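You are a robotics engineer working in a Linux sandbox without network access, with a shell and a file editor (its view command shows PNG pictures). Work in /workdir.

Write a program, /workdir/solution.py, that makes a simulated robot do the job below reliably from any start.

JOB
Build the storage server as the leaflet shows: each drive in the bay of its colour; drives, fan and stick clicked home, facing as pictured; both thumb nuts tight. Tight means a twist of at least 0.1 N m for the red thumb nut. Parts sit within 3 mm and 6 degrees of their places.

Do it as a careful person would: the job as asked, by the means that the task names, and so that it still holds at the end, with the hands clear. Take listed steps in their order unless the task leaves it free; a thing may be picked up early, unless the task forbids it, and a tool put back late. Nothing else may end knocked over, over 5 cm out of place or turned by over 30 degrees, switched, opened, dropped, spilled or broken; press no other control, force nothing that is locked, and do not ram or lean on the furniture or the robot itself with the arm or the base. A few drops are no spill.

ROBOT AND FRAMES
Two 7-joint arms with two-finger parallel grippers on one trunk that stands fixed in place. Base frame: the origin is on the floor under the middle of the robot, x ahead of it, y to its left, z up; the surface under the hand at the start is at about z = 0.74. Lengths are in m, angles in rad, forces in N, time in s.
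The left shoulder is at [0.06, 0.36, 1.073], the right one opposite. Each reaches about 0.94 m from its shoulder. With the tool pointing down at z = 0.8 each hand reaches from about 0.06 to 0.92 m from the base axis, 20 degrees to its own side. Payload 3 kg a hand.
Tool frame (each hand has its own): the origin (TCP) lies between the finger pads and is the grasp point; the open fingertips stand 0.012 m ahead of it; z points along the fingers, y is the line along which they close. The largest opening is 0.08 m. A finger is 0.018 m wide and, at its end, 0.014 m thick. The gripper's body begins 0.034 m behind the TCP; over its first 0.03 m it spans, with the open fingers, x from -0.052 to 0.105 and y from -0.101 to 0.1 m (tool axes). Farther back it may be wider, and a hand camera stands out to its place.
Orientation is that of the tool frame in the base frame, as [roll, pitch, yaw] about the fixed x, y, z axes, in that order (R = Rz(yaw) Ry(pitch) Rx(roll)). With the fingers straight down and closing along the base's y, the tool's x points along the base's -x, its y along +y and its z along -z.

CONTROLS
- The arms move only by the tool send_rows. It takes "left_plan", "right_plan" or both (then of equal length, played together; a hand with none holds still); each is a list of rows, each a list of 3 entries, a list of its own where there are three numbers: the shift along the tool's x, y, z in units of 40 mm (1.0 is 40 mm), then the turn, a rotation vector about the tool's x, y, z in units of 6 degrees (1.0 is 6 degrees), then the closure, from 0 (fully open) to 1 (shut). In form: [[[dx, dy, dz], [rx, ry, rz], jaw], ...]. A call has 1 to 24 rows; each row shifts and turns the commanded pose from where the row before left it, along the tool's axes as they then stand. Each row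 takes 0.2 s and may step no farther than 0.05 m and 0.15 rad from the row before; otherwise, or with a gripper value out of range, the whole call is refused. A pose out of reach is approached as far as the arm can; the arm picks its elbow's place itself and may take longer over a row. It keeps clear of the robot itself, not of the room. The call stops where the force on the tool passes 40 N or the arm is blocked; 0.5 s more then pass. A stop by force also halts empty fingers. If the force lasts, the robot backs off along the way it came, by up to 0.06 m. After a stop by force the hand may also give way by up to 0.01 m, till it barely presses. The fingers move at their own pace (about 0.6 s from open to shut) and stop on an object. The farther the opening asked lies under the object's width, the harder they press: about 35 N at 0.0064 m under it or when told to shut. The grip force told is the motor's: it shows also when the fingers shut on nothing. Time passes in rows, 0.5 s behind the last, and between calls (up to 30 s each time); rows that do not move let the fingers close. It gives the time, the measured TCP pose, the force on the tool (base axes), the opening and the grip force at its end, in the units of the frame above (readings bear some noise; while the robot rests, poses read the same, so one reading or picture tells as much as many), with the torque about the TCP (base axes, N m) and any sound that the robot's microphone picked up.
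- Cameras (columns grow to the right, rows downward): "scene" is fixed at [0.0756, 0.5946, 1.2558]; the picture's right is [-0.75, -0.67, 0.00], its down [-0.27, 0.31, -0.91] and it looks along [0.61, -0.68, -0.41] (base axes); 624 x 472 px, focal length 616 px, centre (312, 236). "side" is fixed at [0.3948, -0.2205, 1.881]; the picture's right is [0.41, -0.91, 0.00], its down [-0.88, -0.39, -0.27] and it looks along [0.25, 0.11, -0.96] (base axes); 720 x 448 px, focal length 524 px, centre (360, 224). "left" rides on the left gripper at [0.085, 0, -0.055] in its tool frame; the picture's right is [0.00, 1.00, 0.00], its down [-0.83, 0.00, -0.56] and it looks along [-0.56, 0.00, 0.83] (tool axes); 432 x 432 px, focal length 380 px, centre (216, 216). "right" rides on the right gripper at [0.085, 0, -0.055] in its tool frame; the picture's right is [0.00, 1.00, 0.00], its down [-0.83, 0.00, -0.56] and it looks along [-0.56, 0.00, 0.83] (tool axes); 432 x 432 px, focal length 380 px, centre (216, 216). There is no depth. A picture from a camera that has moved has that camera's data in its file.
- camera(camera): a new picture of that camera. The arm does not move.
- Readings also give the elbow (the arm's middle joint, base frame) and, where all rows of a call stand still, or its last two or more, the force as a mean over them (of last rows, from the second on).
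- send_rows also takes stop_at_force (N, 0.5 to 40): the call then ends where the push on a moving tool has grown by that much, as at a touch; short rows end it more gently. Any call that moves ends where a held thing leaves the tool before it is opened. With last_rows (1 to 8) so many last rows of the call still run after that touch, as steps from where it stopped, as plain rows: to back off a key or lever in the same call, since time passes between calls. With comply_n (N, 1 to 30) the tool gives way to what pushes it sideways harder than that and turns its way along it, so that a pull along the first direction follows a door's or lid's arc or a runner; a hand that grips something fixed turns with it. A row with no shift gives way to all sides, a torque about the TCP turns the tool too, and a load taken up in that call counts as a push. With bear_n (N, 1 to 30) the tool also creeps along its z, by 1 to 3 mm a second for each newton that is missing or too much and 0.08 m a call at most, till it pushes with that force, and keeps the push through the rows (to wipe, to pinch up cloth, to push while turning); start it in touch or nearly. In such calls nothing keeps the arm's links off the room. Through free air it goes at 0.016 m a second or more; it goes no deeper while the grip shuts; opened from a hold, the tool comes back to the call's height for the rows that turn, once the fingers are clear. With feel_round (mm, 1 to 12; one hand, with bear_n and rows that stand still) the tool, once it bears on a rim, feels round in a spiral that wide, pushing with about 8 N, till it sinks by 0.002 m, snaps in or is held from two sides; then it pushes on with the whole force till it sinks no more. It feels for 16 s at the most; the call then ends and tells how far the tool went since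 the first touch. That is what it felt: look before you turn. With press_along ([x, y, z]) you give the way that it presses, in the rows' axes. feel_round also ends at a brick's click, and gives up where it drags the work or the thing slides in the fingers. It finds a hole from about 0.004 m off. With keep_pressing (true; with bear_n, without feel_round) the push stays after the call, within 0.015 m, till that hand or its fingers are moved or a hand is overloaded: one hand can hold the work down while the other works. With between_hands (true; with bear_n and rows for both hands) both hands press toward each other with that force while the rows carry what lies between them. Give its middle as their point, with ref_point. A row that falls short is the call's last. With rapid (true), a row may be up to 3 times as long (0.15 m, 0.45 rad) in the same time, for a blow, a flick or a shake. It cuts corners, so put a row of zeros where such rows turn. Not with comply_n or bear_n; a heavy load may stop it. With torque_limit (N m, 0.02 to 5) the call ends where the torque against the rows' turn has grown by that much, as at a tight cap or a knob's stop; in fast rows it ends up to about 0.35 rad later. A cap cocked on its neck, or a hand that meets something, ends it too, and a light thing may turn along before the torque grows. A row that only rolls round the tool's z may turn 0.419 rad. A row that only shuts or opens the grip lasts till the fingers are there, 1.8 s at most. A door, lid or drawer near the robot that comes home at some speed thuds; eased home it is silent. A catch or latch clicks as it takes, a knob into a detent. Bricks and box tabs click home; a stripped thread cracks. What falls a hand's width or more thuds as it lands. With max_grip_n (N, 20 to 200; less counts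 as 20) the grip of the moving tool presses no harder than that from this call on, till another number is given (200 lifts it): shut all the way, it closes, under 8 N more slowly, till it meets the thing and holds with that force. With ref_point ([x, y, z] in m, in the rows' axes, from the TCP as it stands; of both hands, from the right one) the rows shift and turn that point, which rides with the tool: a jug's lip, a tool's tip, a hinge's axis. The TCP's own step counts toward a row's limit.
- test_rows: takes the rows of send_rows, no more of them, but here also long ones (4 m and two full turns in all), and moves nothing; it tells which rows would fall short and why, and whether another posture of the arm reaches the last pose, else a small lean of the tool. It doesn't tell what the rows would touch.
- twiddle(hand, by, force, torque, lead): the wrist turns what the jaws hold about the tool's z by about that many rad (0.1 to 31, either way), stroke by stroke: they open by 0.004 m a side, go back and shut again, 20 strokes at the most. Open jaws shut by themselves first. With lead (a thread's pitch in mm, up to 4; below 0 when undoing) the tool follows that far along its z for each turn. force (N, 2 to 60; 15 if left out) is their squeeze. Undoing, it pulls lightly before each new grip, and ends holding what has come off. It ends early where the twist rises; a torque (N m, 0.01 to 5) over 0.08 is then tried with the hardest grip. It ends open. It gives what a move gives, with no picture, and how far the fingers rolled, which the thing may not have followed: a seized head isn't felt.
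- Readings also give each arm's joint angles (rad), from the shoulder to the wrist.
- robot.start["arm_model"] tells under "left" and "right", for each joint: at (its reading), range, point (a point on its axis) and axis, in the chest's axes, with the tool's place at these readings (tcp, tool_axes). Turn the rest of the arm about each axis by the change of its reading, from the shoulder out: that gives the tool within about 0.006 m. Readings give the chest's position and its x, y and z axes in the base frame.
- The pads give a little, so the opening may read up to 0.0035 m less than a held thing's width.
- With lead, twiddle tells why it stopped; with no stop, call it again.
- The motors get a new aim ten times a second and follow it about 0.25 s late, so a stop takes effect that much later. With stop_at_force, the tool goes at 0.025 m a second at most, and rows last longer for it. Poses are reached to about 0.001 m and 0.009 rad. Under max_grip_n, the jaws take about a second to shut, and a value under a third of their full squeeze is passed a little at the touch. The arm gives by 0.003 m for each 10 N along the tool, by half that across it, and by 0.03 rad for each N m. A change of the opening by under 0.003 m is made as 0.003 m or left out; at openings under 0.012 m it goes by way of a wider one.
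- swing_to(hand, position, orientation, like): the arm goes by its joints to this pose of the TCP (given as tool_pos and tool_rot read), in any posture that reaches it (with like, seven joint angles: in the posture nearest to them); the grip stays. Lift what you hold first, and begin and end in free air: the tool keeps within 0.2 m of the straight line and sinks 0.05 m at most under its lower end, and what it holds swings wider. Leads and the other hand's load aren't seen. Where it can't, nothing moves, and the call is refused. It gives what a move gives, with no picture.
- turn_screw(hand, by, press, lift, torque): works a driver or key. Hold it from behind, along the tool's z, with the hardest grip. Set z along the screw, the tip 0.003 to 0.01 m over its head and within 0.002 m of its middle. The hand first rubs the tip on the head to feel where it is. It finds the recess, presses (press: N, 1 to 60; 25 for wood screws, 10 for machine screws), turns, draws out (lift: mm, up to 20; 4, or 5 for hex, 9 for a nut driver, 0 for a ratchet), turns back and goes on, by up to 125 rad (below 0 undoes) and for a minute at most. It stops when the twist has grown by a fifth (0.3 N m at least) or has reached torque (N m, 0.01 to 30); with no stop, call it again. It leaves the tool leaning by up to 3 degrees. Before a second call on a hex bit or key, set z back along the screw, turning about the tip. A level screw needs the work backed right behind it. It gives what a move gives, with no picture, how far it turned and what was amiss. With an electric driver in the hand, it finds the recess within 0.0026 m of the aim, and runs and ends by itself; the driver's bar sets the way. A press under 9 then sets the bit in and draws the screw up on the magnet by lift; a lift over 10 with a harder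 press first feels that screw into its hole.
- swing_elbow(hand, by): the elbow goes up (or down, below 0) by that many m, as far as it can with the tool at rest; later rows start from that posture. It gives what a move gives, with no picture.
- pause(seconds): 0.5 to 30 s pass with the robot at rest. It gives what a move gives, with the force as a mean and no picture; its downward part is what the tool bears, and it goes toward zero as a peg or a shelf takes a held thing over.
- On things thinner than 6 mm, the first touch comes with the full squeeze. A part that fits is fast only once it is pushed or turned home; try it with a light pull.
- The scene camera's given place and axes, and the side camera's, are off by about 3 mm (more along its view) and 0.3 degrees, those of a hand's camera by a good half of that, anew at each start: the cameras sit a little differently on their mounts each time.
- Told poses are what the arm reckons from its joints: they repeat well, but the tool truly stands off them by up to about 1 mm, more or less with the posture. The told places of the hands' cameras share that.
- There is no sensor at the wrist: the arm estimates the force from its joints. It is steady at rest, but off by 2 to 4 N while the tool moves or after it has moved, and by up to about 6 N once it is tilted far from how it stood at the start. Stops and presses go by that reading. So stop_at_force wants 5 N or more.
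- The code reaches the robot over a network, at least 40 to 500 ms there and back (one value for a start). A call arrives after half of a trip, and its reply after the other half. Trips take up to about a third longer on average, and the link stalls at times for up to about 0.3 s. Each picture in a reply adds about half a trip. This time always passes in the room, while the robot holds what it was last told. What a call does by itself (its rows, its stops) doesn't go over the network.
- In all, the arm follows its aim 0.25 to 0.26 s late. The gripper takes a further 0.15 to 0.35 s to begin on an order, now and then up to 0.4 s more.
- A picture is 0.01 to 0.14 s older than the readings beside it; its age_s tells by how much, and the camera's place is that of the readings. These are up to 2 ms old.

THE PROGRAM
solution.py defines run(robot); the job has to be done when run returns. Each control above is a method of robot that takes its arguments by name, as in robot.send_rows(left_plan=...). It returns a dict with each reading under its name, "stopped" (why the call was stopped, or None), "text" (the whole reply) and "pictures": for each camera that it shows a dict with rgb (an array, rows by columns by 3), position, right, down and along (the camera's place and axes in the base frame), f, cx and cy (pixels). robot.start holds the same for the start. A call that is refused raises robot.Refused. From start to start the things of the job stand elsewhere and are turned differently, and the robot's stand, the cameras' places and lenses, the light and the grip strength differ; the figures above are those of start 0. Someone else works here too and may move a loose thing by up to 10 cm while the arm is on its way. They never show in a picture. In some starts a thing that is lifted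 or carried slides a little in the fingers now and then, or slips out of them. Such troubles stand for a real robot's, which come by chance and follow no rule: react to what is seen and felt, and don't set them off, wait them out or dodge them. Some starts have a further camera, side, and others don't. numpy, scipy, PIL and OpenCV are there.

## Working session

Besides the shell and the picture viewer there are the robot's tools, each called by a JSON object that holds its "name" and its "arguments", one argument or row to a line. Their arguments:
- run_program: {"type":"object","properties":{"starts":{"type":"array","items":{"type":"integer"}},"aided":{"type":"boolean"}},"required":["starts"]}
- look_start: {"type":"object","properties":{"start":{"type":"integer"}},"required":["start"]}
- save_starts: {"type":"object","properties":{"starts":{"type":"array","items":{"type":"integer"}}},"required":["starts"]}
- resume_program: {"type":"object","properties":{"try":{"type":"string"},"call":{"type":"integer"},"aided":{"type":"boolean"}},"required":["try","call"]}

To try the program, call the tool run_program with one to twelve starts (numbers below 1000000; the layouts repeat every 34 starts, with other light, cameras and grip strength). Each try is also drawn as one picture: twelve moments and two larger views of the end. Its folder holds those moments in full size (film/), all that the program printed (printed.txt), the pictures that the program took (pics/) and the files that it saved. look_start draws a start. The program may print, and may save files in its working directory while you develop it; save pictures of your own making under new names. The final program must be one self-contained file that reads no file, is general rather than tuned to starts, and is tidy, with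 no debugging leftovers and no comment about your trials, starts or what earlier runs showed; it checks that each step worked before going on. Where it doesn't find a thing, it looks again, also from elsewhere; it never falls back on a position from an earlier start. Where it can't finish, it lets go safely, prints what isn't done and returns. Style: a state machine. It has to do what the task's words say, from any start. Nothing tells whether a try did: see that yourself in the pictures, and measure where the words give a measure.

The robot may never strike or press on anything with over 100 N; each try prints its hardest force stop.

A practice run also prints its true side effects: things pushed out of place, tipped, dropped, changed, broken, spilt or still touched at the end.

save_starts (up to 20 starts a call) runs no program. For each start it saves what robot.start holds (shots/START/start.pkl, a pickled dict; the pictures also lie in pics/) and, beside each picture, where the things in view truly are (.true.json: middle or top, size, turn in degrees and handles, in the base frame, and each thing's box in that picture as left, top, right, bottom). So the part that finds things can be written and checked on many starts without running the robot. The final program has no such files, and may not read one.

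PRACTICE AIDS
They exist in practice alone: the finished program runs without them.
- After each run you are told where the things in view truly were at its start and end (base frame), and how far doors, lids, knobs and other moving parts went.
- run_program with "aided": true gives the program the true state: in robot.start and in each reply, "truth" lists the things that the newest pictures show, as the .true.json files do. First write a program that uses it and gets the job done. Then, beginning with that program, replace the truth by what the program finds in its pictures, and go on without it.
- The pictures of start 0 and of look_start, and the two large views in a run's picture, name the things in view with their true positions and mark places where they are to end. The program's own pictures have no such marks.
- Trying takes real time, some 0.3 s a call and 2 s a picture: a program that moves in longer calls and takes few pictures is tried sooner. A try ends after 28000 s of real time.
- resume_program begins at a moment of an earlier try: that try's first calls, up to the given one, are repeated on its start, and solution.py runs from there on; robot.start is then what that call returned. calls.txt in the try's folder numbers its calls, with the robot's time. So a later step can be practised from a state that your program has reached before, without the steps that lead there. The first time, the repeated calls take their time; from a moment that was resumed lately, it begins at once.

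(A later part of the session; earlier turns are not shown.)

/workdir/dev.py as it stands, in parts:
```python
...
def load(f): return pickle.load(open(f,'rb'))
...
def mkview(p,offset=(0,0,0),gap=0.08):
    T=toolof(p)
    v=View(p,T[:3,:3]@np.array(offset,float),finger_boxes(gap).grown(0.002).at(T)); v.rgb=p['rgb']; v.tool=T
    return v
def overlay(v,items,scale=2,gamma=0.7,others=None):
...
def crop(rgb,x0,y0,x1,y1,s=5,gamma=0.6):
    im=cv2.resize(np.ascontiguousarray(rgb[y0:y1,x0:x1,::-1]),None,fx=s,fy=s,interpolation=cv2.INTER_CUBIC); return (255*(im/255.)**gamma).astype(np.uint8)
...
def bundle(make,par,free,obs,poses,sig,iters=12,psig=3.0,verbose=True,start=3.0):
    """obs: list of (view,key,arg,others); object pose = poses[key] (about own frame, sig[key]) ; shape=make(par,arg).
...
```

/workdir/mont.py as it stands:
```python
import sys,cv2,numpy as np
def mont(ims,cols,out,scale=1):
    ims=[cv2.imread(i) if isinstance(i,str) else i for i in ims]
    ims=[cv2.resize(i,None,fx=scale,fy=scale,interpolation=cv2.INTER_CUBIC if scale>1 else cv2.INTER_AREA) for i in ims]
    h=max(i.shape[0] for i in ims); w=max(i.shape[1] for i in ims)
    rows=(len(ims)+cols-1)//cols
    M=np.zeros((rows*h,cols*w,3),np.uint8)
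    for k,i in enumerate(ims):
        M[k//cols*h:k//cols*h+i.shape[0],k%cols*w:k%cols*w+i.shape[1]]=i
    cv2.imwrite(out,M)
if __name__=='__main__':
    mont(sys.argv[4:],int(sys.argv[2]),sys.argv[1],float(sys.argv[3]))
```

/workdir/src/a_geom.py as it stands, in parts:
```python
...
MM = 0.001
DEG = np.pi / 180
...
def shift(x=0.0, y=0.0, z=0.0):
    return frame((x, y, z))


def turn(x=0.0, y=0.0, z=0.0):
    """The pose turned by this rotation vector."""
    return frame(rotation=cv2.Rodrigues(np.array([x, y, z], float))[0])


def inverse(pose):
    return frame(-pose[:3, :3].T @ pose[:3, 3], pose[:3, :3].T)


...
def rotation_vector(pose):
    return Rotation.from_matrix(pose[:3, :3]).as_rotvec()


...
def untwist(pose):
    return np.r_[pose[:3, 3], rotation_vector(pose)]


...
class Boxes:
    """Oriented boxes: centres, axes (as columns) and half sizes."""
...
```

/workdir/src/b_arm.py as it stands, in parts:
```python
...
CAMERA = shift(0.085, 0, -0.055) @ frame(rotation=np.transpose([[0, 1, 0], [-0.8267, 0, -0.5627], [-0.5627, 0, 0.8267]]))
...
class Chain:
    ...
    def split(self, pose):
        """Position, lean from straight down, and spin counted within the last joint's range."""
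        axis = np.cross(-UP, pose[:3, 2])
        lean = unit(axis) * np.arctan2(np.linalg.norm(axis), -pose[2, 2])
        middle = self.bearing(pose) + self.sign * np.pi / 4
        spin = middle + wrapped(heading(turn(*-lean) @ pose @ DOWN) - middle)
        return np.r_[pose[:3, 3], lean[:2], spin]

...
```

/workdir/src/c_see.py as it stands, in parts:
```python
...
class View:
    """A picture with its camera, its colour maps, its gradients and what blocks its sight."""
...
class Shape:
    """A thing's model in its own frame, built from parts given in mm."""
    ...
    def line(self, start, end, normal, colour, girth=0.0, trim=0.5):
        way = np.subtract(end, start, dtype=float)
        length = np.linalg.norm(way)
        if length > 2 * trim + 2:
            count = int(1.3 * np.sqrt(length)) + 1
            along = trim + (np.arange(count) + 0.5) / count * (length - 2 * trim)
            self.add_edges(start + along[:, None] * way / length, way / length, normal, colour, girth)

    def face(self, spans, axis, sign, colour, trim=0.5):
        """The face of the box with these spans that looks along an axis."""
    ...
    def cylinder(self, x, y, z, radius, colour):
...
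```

View /workdir/tmp/a.png

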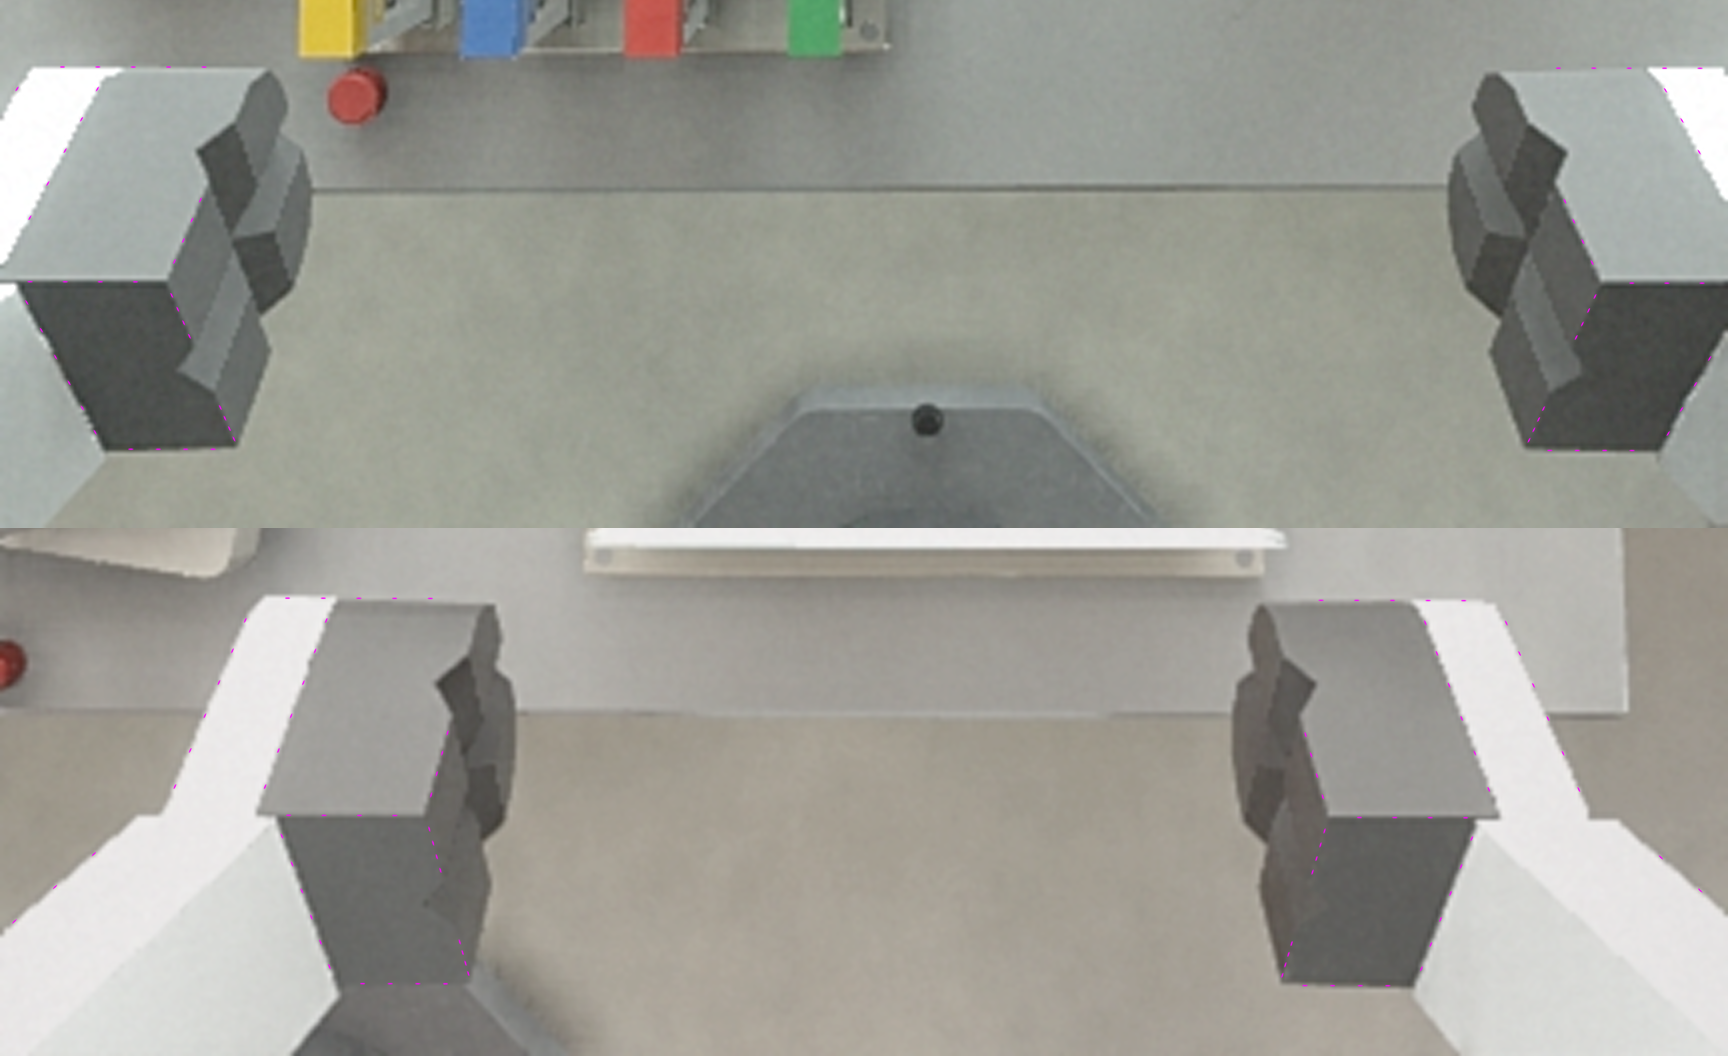

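```bash
cd /workdir; cat > t6.py <<'EOF'
from dev import *
def pocket(s,x,y,z,wall,colour,mouth):
    s.box(x,y,z,colour)
    inner=[(x[0]+wall[0],x[1]-wall[0]),(y[0]+wall[1],y[1]-wall[1]),z]
    s.face(inner,2,1,mouth)
def chassis(p,arg=None):
    s=Shape(); b=p['b']
    s.box((-p['bx'],p['bx']),(p['by0'],p['by1']),(0,b),'light',trim=9)
    for i,c in enumerate(('red','yellow','green','blue')):
        x=p['x0']+(i-1.5)*p['pitch']
        pocket(s,(x-p['hx'],x+p['hx']),(-p['hy'],p['hy']),(b,p['hz']),(p['hw'],p['hw']),c,c)
    for sg in (-1,1):
        y=sg*p['gy']+p['gy0']
        pocket(s,(-p['gx'],p['gx']),(y-p['gw'],y+p['gw']),(b,p['gz']),(p['gww'],p['gww']),'dark','dark')
        s.cylinder(sg*p['px'],p['py'],(b,p['pz']),p['pr'],'light')
        s.cylinder(sg*p['px'],p['py'],(p['pz'],p['sz']),p['sr'],'light')
    pocket(s,(p['fx']-p['fw'],p['fx']+p['fw']),(-p['fy'],p['fy']),(b,p['fz']),(p['fww'],p['fww']),'dark','any')
    pocket(s,(p['ix']-p['iw'],p['ix']+p['iw']),(-p['iy'],p['iy']),(b,p['iz']),(p['iww'],p['iww']),'dark','dark')
    pocket(s,(p['ux']-p['uw'],p['ux']+p['uw']),(p['uy']-p['uh'],p['uy']+p['uh']),(b,p['uz']),(p['uww'],p['uww']),'any','any')
    return s
par=dict(b=26,bx=129,by0=-93.5,by1=64.5,x0=0,pitch=32,hx=11.2,hy=38.7,hz=61,hw=3,gy=53,gy0=0,gx=103,gw=4.7,gz=44,gww=2.7,px=117,py=0,pz=130,pr=6,sz=144,sr=2.5,
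  fx=87.5,fw=15.5,fy=43,fz=44,fww=2.7,ix=-85,iw=6,iy=43,iz=44,iww=2.7,ux=85.5,uy=-79.5,uw=10,uh=6,uz=36,uww=3)
if __name__=='__main__':
    out=load('runs/012_start6/out.pkl')
    C0=shift(0.684+0.0145,0.045,0.74)@turn(z=-np.pi/2)
    sh=chassis(par); print(len(sh.edges),len(sh.spots))
    v=mkview(out[0]); t=time.time()
    C,q=fit(sh,C0,[v],Boxes(),C0,[3*MM,3*MM,3*MM,0.3*DEG,0.3*DEG,1*DEG]); print(untwist(inverse(C0)@C)*1000,q,time.time()-t)
    cv2.imwrite('tmp/a.png',overlay(v,[(sh,C)],3))
    for p in out:
        v=mkview(p)
        C1,q=fit(sh,C,[v],Boxes(),C,[1*MM,1*MM,1*MM,0.3*DEG,0.3*DEG,0.3*DEG])
        tr=C@inverse(C1)@v.tool   # tool pose as seen
        if p is out[0]: r0=(tr,v.tool,p['tool'])
        f=lambda a,b:np.r_[a[:3,3]-b[:3,3],rotation_vector(a@inverse(b))]*1000
        g=lambda T:T@CAMERA@shift(0,0,0.26)
        print(str(p['tag']).ljust(12),'seen',f(g(tr),g(r0[0]))[[0,1,2,5]],'cam',f(g(v.tool),g(r0[1]))[[0,1,2,5]],'tool',f(g(p['tool']),g(r0[2]))[[0,1,2,5]],'tcp',f(p['tool'],r0[2])[:3])
EOF
python3 t6.py
```

```text
2724 1173
[-0.01 -0.26  0.74 -4.42  4.32  4.56] 0.6758416184830506 0.5269613265991211
a            seen [ 0.  0.  0. -0.] cam [ 0.  0.  0. -0.] tool [ 0.  0.  0. -0.] tcp [0. 0. 0.]
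b            seen [-0.08 -0.32  0.17  0.85] cam [-0.05 -0.06  0.1   0.6 ] tool [ 0.  0.  0. -0.] tcp [0. 0. 0.]
c            seen [-0.15 -0.4   0.21  1.68] cam [-0.15 -0.12  0.2   1.2 ] tool [-0.47 -0.71  0.06  1.64] tcp [-0.3 -0.2  0.1]
(1, 0, 0)    seen [ 1.26 -0.58  0.02  0.75] cam [ 1.53 -0.17  0.1   1.2 ] tool [ 0.4  -0.91 -0.02  1.64] tcp [ 0.9 -0.4  0.1]
(1, 0, 0)    seen [ 2.12 -0.66  0.29  1.69] cam [ 2.13 -0.49  0.5   1.65] tool [ 2.2  -1.11  0.08  1.64] tcp [ 2.7 -0.6  0.2]
(-1, 0, 0)   seen [ 0.73 -0.62  0.59  0.94] cam [ 0.78 -0.29  0.6   1.1 ] tool [ 0.5  -0.91  0.5   1.63] tcp [ 0.5 -0.4  0.5]
(-1, 0, 0)   seen [ 0.69 -0.61  0.39  0.98] cam [ 0.68 -0.29  0.4   1.3 ] tool [ 0.33 -0.91  0.36  1.64] tcp [ 0.5 -0.4  0.4]
(0, 1, 0)    seen [0.1  0.28 0.59 1.22] cam [0.03 0.61 0.7  1.7 ] tool [-0.37 -0.11  0.46  1.64] tcp [-0.2  0.4  0.5]
(0, 1, 0)    seen [0.31 1.69 0.52 1.  ] cam [0.43 1.81 0.4  1.4 ] tool [-0.07  1.29  0.36  1.64] tcp [0.1 1.8 0.4]
(0, -1, 0)   seen [0.1  0.16 0.62 1.47] cam [0.03 0.33 0.6  1.4 ] tool [-0.27 -0.11  0.46  1.64] tcp [-0.1  0.4  0.5]
(0, -1, 0)   seen [-0.33 -0.63  0.54  2.14] cam [-0.12 -0.54  0.6   1.2 ] tool [-0.4  -0.91  0.08  1.64] tcp [ 0.1 -0.4  0.2]
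(0, 0, -1)   seen [-0.29 -0.74 -0.36  1.7 ] cam [-0.5  -0.34 -0.2   1.1 ] tool [-0.87 -1.11 -0.44  1.64] tcp [-0.7 -0.6 -0.4]
(0, 0, 1)    seen [-0.29 -0.7   0.83  2.02] cam [-0.42 -0.52  0.8   1.5 ] tool [-0.57 -1.11  0.66  1.64] tcp [-0.4 -0.6  0.7]
(0.3, 0, 0)  seen [-0.31 -0.72  0.62  1.83] cam [-0.45 -0.59  0.6   1.2 ] tool [-0.67 -1.01  0.56  1.64] tcp [-0.5 -0.5  0.6]
(0.3, 0, 0)  seen [ 0.5  -0.05  0.77  1.  ] cam [0.53 0.21 0.7  1.4 ] tool [ 0.23 -0.41  0.36  1.64] tcp [0.4 0.1 0.4]
(0, 0, 0)    seen [ 0.51 -0.05  0.86  0.86] cam [0.55 0.13 0.8  1.3 ] tool [ 0.23 -0.41  0.46  1.64] tcp [0.4 0.1 0.5]
(0, 0, 10)   seen [ 0.53 -0.47  9.84  1.45] cam [ 0.6  -0.22 10.    1.4 ] tool [-0.23 -0.91  9.62  1.64] tcp [ 0.1 -0.4  9.7]
(0, 0, -10)  seen [ 0.64 -0.83  0.12  0.96] cam [ 0.66 -0.54  0.2   1.25] tool [ 0.33 -1.21  0.26  1.64] tcp [ 0.5 -0.7  0.3]
```

View /workdir/tmp/a.png

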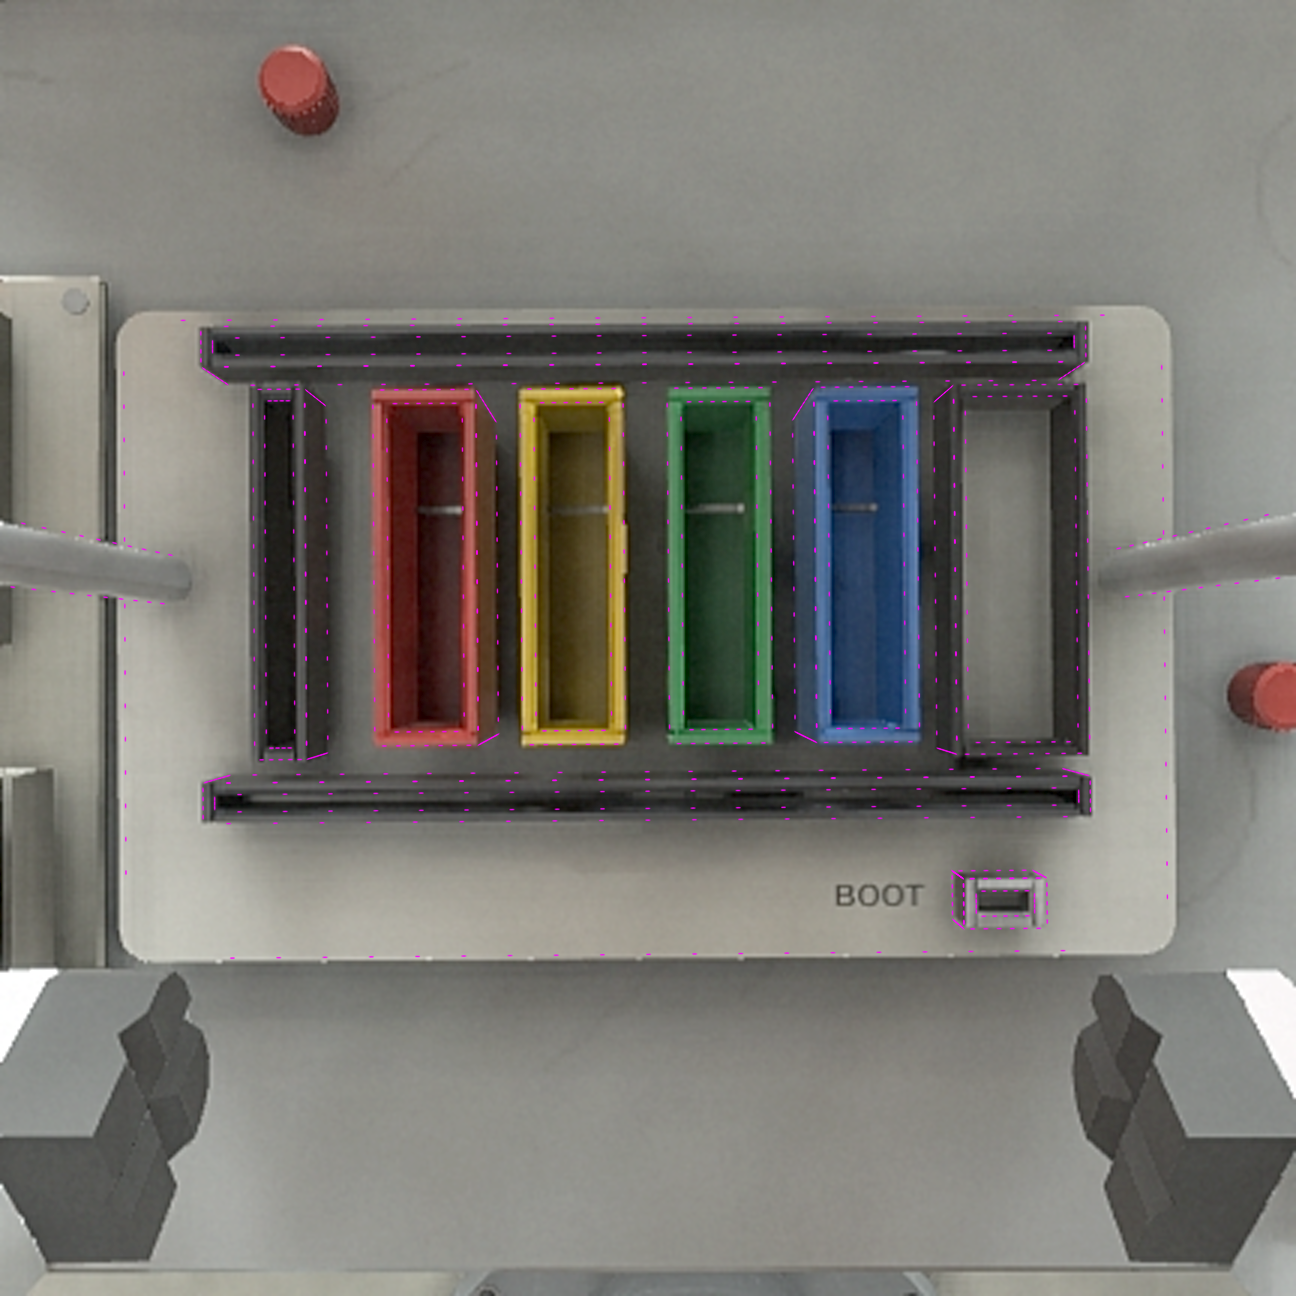

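```bash
cd /workdir; cat > src/d_shapes.py <<'EOF'


# ---------------------------------------------------------------- the things

def finger_shape(opening):
    """The edges of both fingers that the hand's own camera sees."""
    lines = [((9, 1.5, 9.2), (9, 14, 9.2)), ((9, 9.3, -6.1), (9, 9.3, 9.2)), ((9, 14.35, -6.1), (9, 14.35, 9.2)),
             ((9, 0, -6.1), (9, 9, -6.1)), ((9, 8.2, -6.1), (-8.4, 8.2, -6.1)), ((-8.4, 0, -6.1), (-8.4, 8, -6.1)),
             ((9, -0.1, -6.1), (9, -0.1, 0.5)), ((9, -0.1, -6.1), (2.5, -0.1, -6.1)),
             ((-8.4, -0.1, -6.1), (-2.5, -0.1, -6.1)), ((9, 16.2, -7), (10, 22.6, -18))]
    shape = Shape()
    for ends, sign in itertools.product(lines, (-1, 1)):
        shape.line(*(np.add(ends, [0, opening / 2 / MM, 0]) * [1, sign, 1]), (0.7, 0, -0.7), "any")
    return shape
EOF
cat >> dev.py <<'EOF'
def calib(ps):
    vs=[]
    for p in ps:
        q=dict(p); q['position']=CAMERA[:3,3]
        for j,n in enumerate(('right','down','along')): q[n]=CAMERA[:3,j]
        vs.append(View(q,np.zeros(3),Boxes()))
    T,sh=fit(finger_shape(ps[0].get('gap',0.08)),np.eye(4),vs,Boxes(),CAMERA,[1.5*MM,1.5*MM,3*MM,0.01*DEG,0.01*DEG,0.01*DEG])
    return -T[:3,3],sh
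EOF
cat > t7.py <<'EOF'
from t6 import *
par.update(b=30,pr=5,uw=9,uh=5.5)
obs=[];poses={};sig={}
R='runs/006_start6/'
C0=shift(0.684+0.0145,0.045,0.74)@turn(z=-np.pi/2)
sh=chassis(par)
poses['C']=C0; sig['C']=np.array([2*MM,2*MM,0.1*MM,0.001*DEG,0.001*DEG,0.5*DEG])
for side,names in (('left','c_top c_top1 c_top2 c_top3 c_ob c_ob2 c_back r_ob2'),('right','c_r post usb')):
    ps=[load(R+n+'.pkl') for n in names.split()]
    off,q=calib(ps); print(side,off*1000,q)
    for n,p in zip(names.split(),ps):
        v=mkview(p,off)
        C,q=fit(sh,C0,[v],Boxes(),C0,[1.5*MM,1.5*MM,1*MM,0.1*DEG,0.1*DEG,0.5*DEG]); print(n,untwist(inverse(C0)@C)*1000,round(q,2))
        poses[n]=np.eye(4); sig[n]=np.array([0.7*MM]*3+[0.12*DEG]*3)
        obs.append((v,('C',n),None,Boxes()))
free=[k for k in par if k not in('x0','gy0')]
par,P,dl=bundle(chassis,par,free,obs,poses,sig,iters=14)
for k in dl: print(k,dl[k]*1000)
pickle.dump(par,open('tmp/par.pkl','wb'))
sh=chassis(par)
mont([overlay(o[0],[(sh,P['C']@P[o[1][1]])],2) for o in [obs[i] for i in (2,4,5,10)]],2,'tmp/a.png')
EOF
time python3 t7.py
```

```text
left [0.26 0.63 0.24] 0.7798299272187507
c_top [ 0.75  0.36  1.06 -0.31  0.9   2.28] 0.72
c_top1 [0.82 0.38 1.2  0.23 1.06 3.79] 0.7
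c_top2 [0.78 0.45 0.7  0.29 1.05 3.47] 0.66
c_top3 [0.64 0.52 1.01 0.64 0.35 3.81] 0.66
c_ob [ 0.27  0.03  0.43 -0.35  0.95  4.71] 0.68
c_ob2 [ 0.09  0.39  1.15 -0.35  0.97  3.73] 0.67
c_back [0.46 0.72 0.41 1.41 0.78 1.95] 0.66
r_ob2 [ 0.3   0.33  0.88 -0.45  0.25  3.96] 0.56
right [-0.68 -0.14  3.31] 0.859368403927452
c_r [ 0.56 -0.06  0.28  0.14  0.24  7.49] 0.66
post [ 0.24 -0.4   0.45 -0.16  0.08  5.81] 0.6
usb [-0.11 -0.95  1.4  -2.17 -0.6   3.65] 0.61
share 0.647 rms 0.38
b=27.77±0.39  bx=130.52±0.18  by0=-94.45±0.14  by1=66.15±0.11  pitch=32.10±0.05  hx=11.16±0.02  hy=38.70±0.06  hz=61.44±0.35  hw=3.35±0.03  gy=53.20±0.07  gx=103.67±0.14  gw=4.81±0.02  gz=43.42±0.37  gww=2.22±0.04  px=117.30±0.17  py=0.03±0.06  pz=132.11±0.33  pr=5.38±0.03  sz=143.70±0.37  sr=2.31±0.06  fx=87.21±0.12  fw=15.98±0.04  fy=43.59±0.07  fz=43.16±0.38  fww=3.02±0.05  ix=-85.22±0.12  iw=6.33±0.04  iy=43.67±0.09  iz=45.32±0.38  iww=2.58±0.07  ux=85.24±0.13  uy=-79.26±0.12  uw=9.40±0.06  uh=5.66±0.06  uz=36.51±0.42  uww=3.13±0.08
C [0.58 0.35 0.04 0.   0.   4.59]
c_top [ 0.2   0.06  0.17 -0.88  1.27 -1.73]
c_top1 [ 0.42  0.12  0.33  0.76  0.63 -1.06]
c_top2 [ 0.18  0.08  0.48  0.41  0.82 -1.37]
c_top3 [ 0.03  0.18  0.55 -0.14  0.7  -1.16]
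c_ob [-0.21  0.32 -0.12  2.2   1.04  0.27]
c_ob2 [-0.08  0.59 -0.    1.44  0.82 -0.16]
c_back [-0.03 -0.16 -0.   -0.72  0.62 -2.  ]
r_ob2 [ 0.44  0.57 -0.1   1.66  0.67  0.48]
c_r [ 0.08 -0.2  -0.32  1.55 -2.08  1.85]
post [-0.2  -0.56 -0.06  2.05 -1.3   2.  ]
usb [-0.77 -0.96  0.88  0.96 -0.68  3.13]
real	0m29.428s
user	0m33.449s
sys	0m0.639s
```

View /workdir/tmp/a.png

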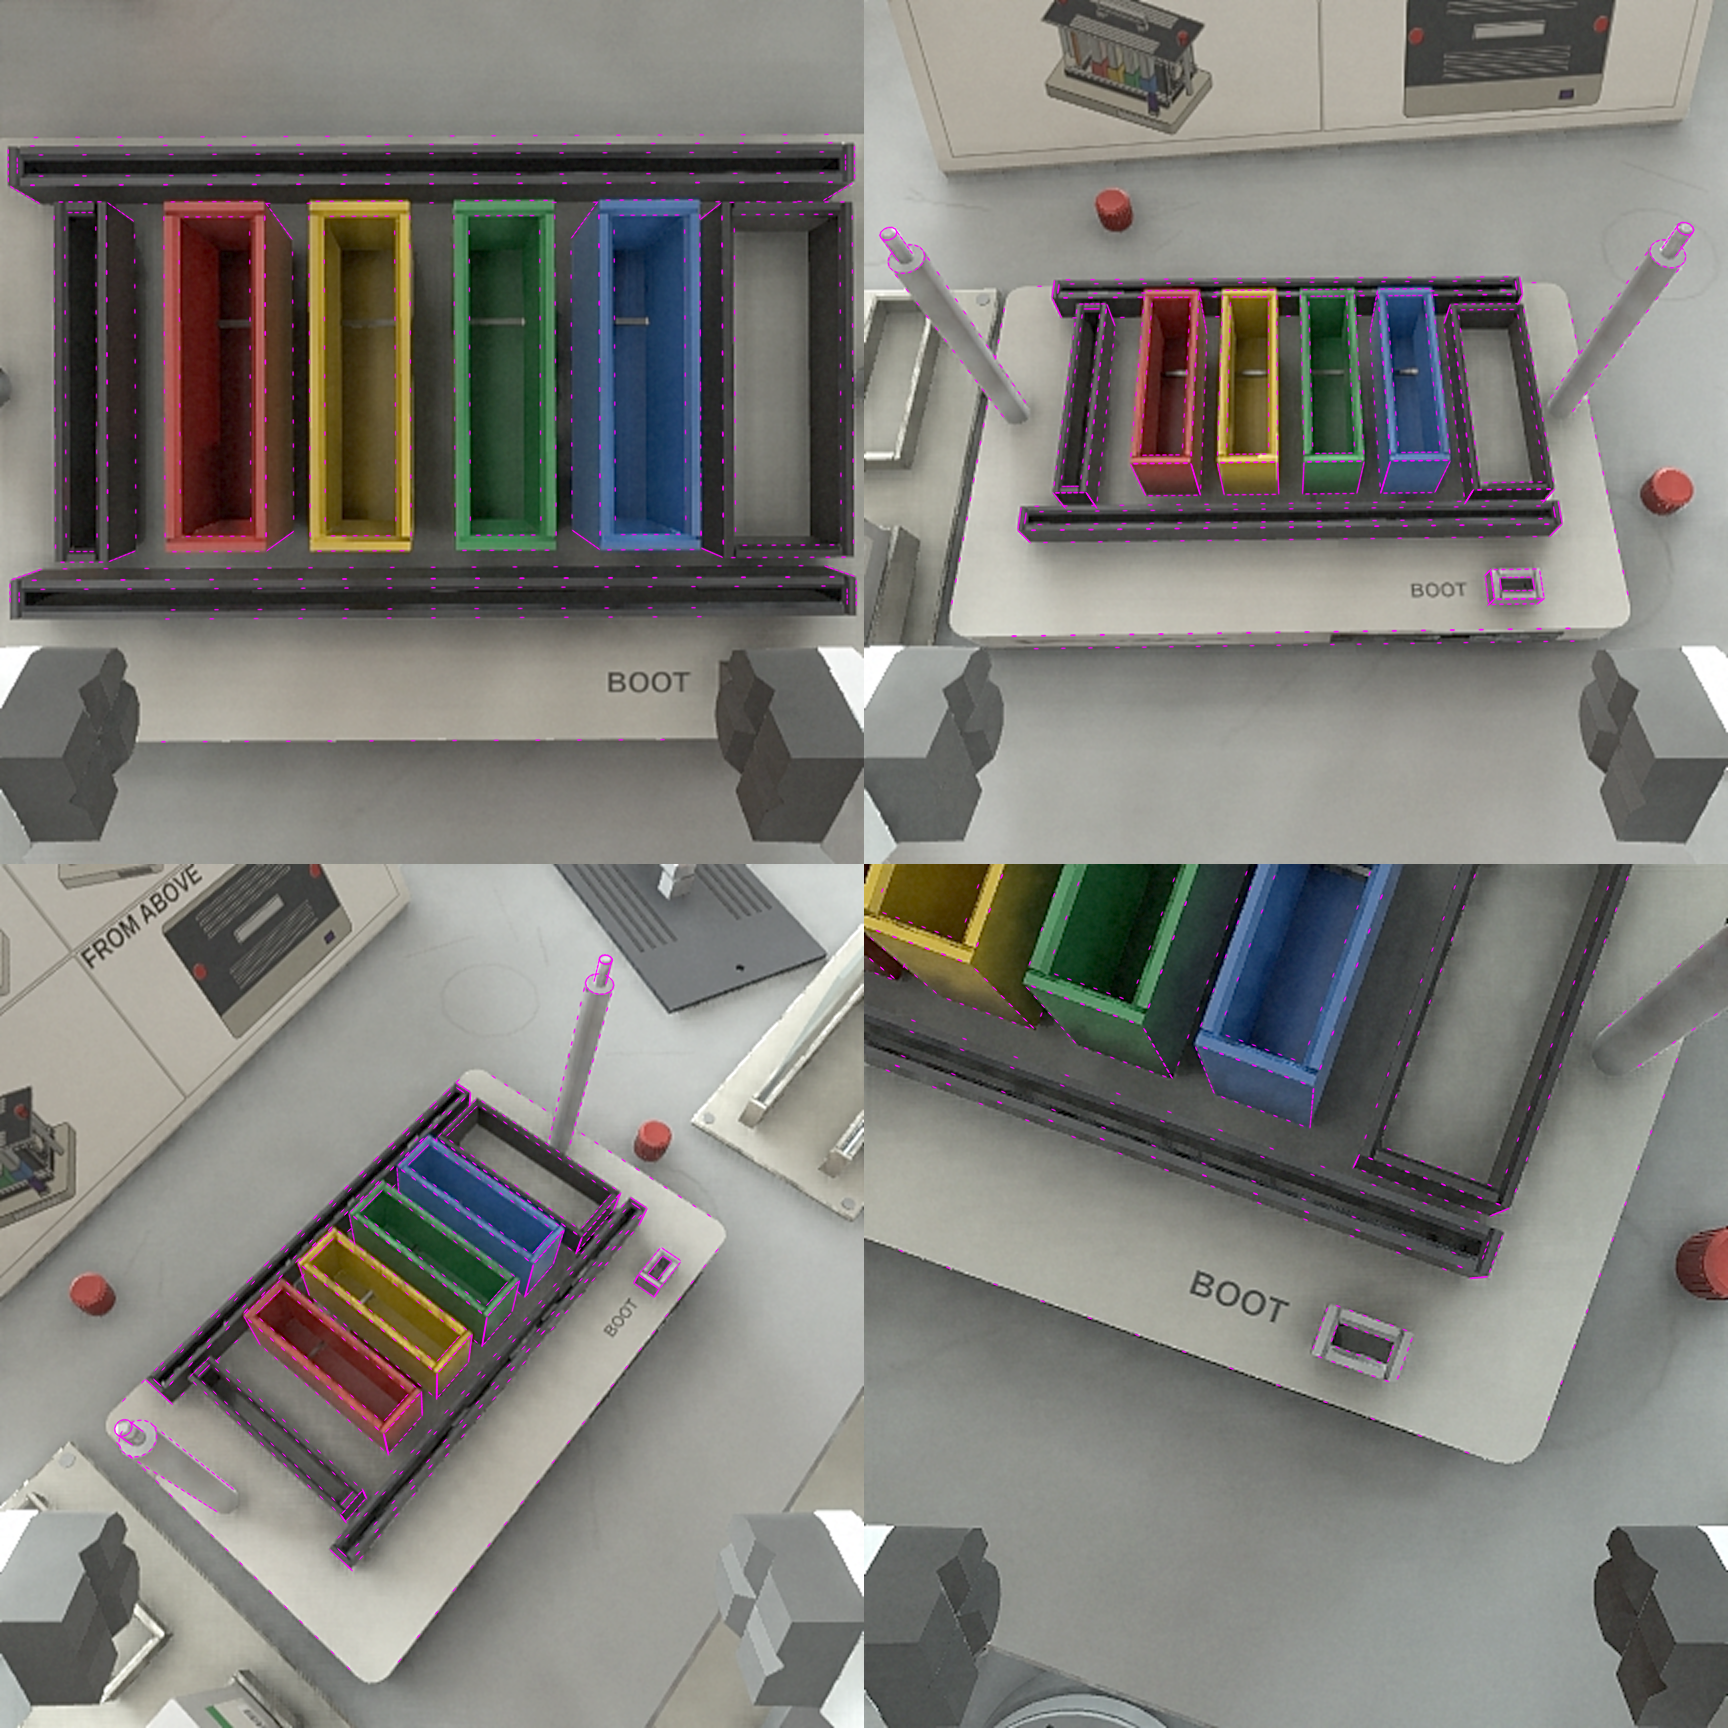

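```bash
cd /workdir; python3 -c "
from dev import *
R='runs/006_start6/'
L=lambda n:load(R+n+'.pkl')['rgb']
ims=[crop(L('r_ob'),60,90,220,250,3.5,0.8),crop(L('r_ob'),60,200,220,360,3.5,0.8),crop(L('r_ob2'),70,70,270,270,2.8,0.8),crop(L('fan'),220,300,340,420,4.66,0.8),crop(L('l_ob'),130,160,310,340,3.1,0.7),crop(L('p_ob'),30,130,230,330,2.8,0.8)]
mont(ims,3,'tmp/a.png')
"
```

```text
(no output)
```

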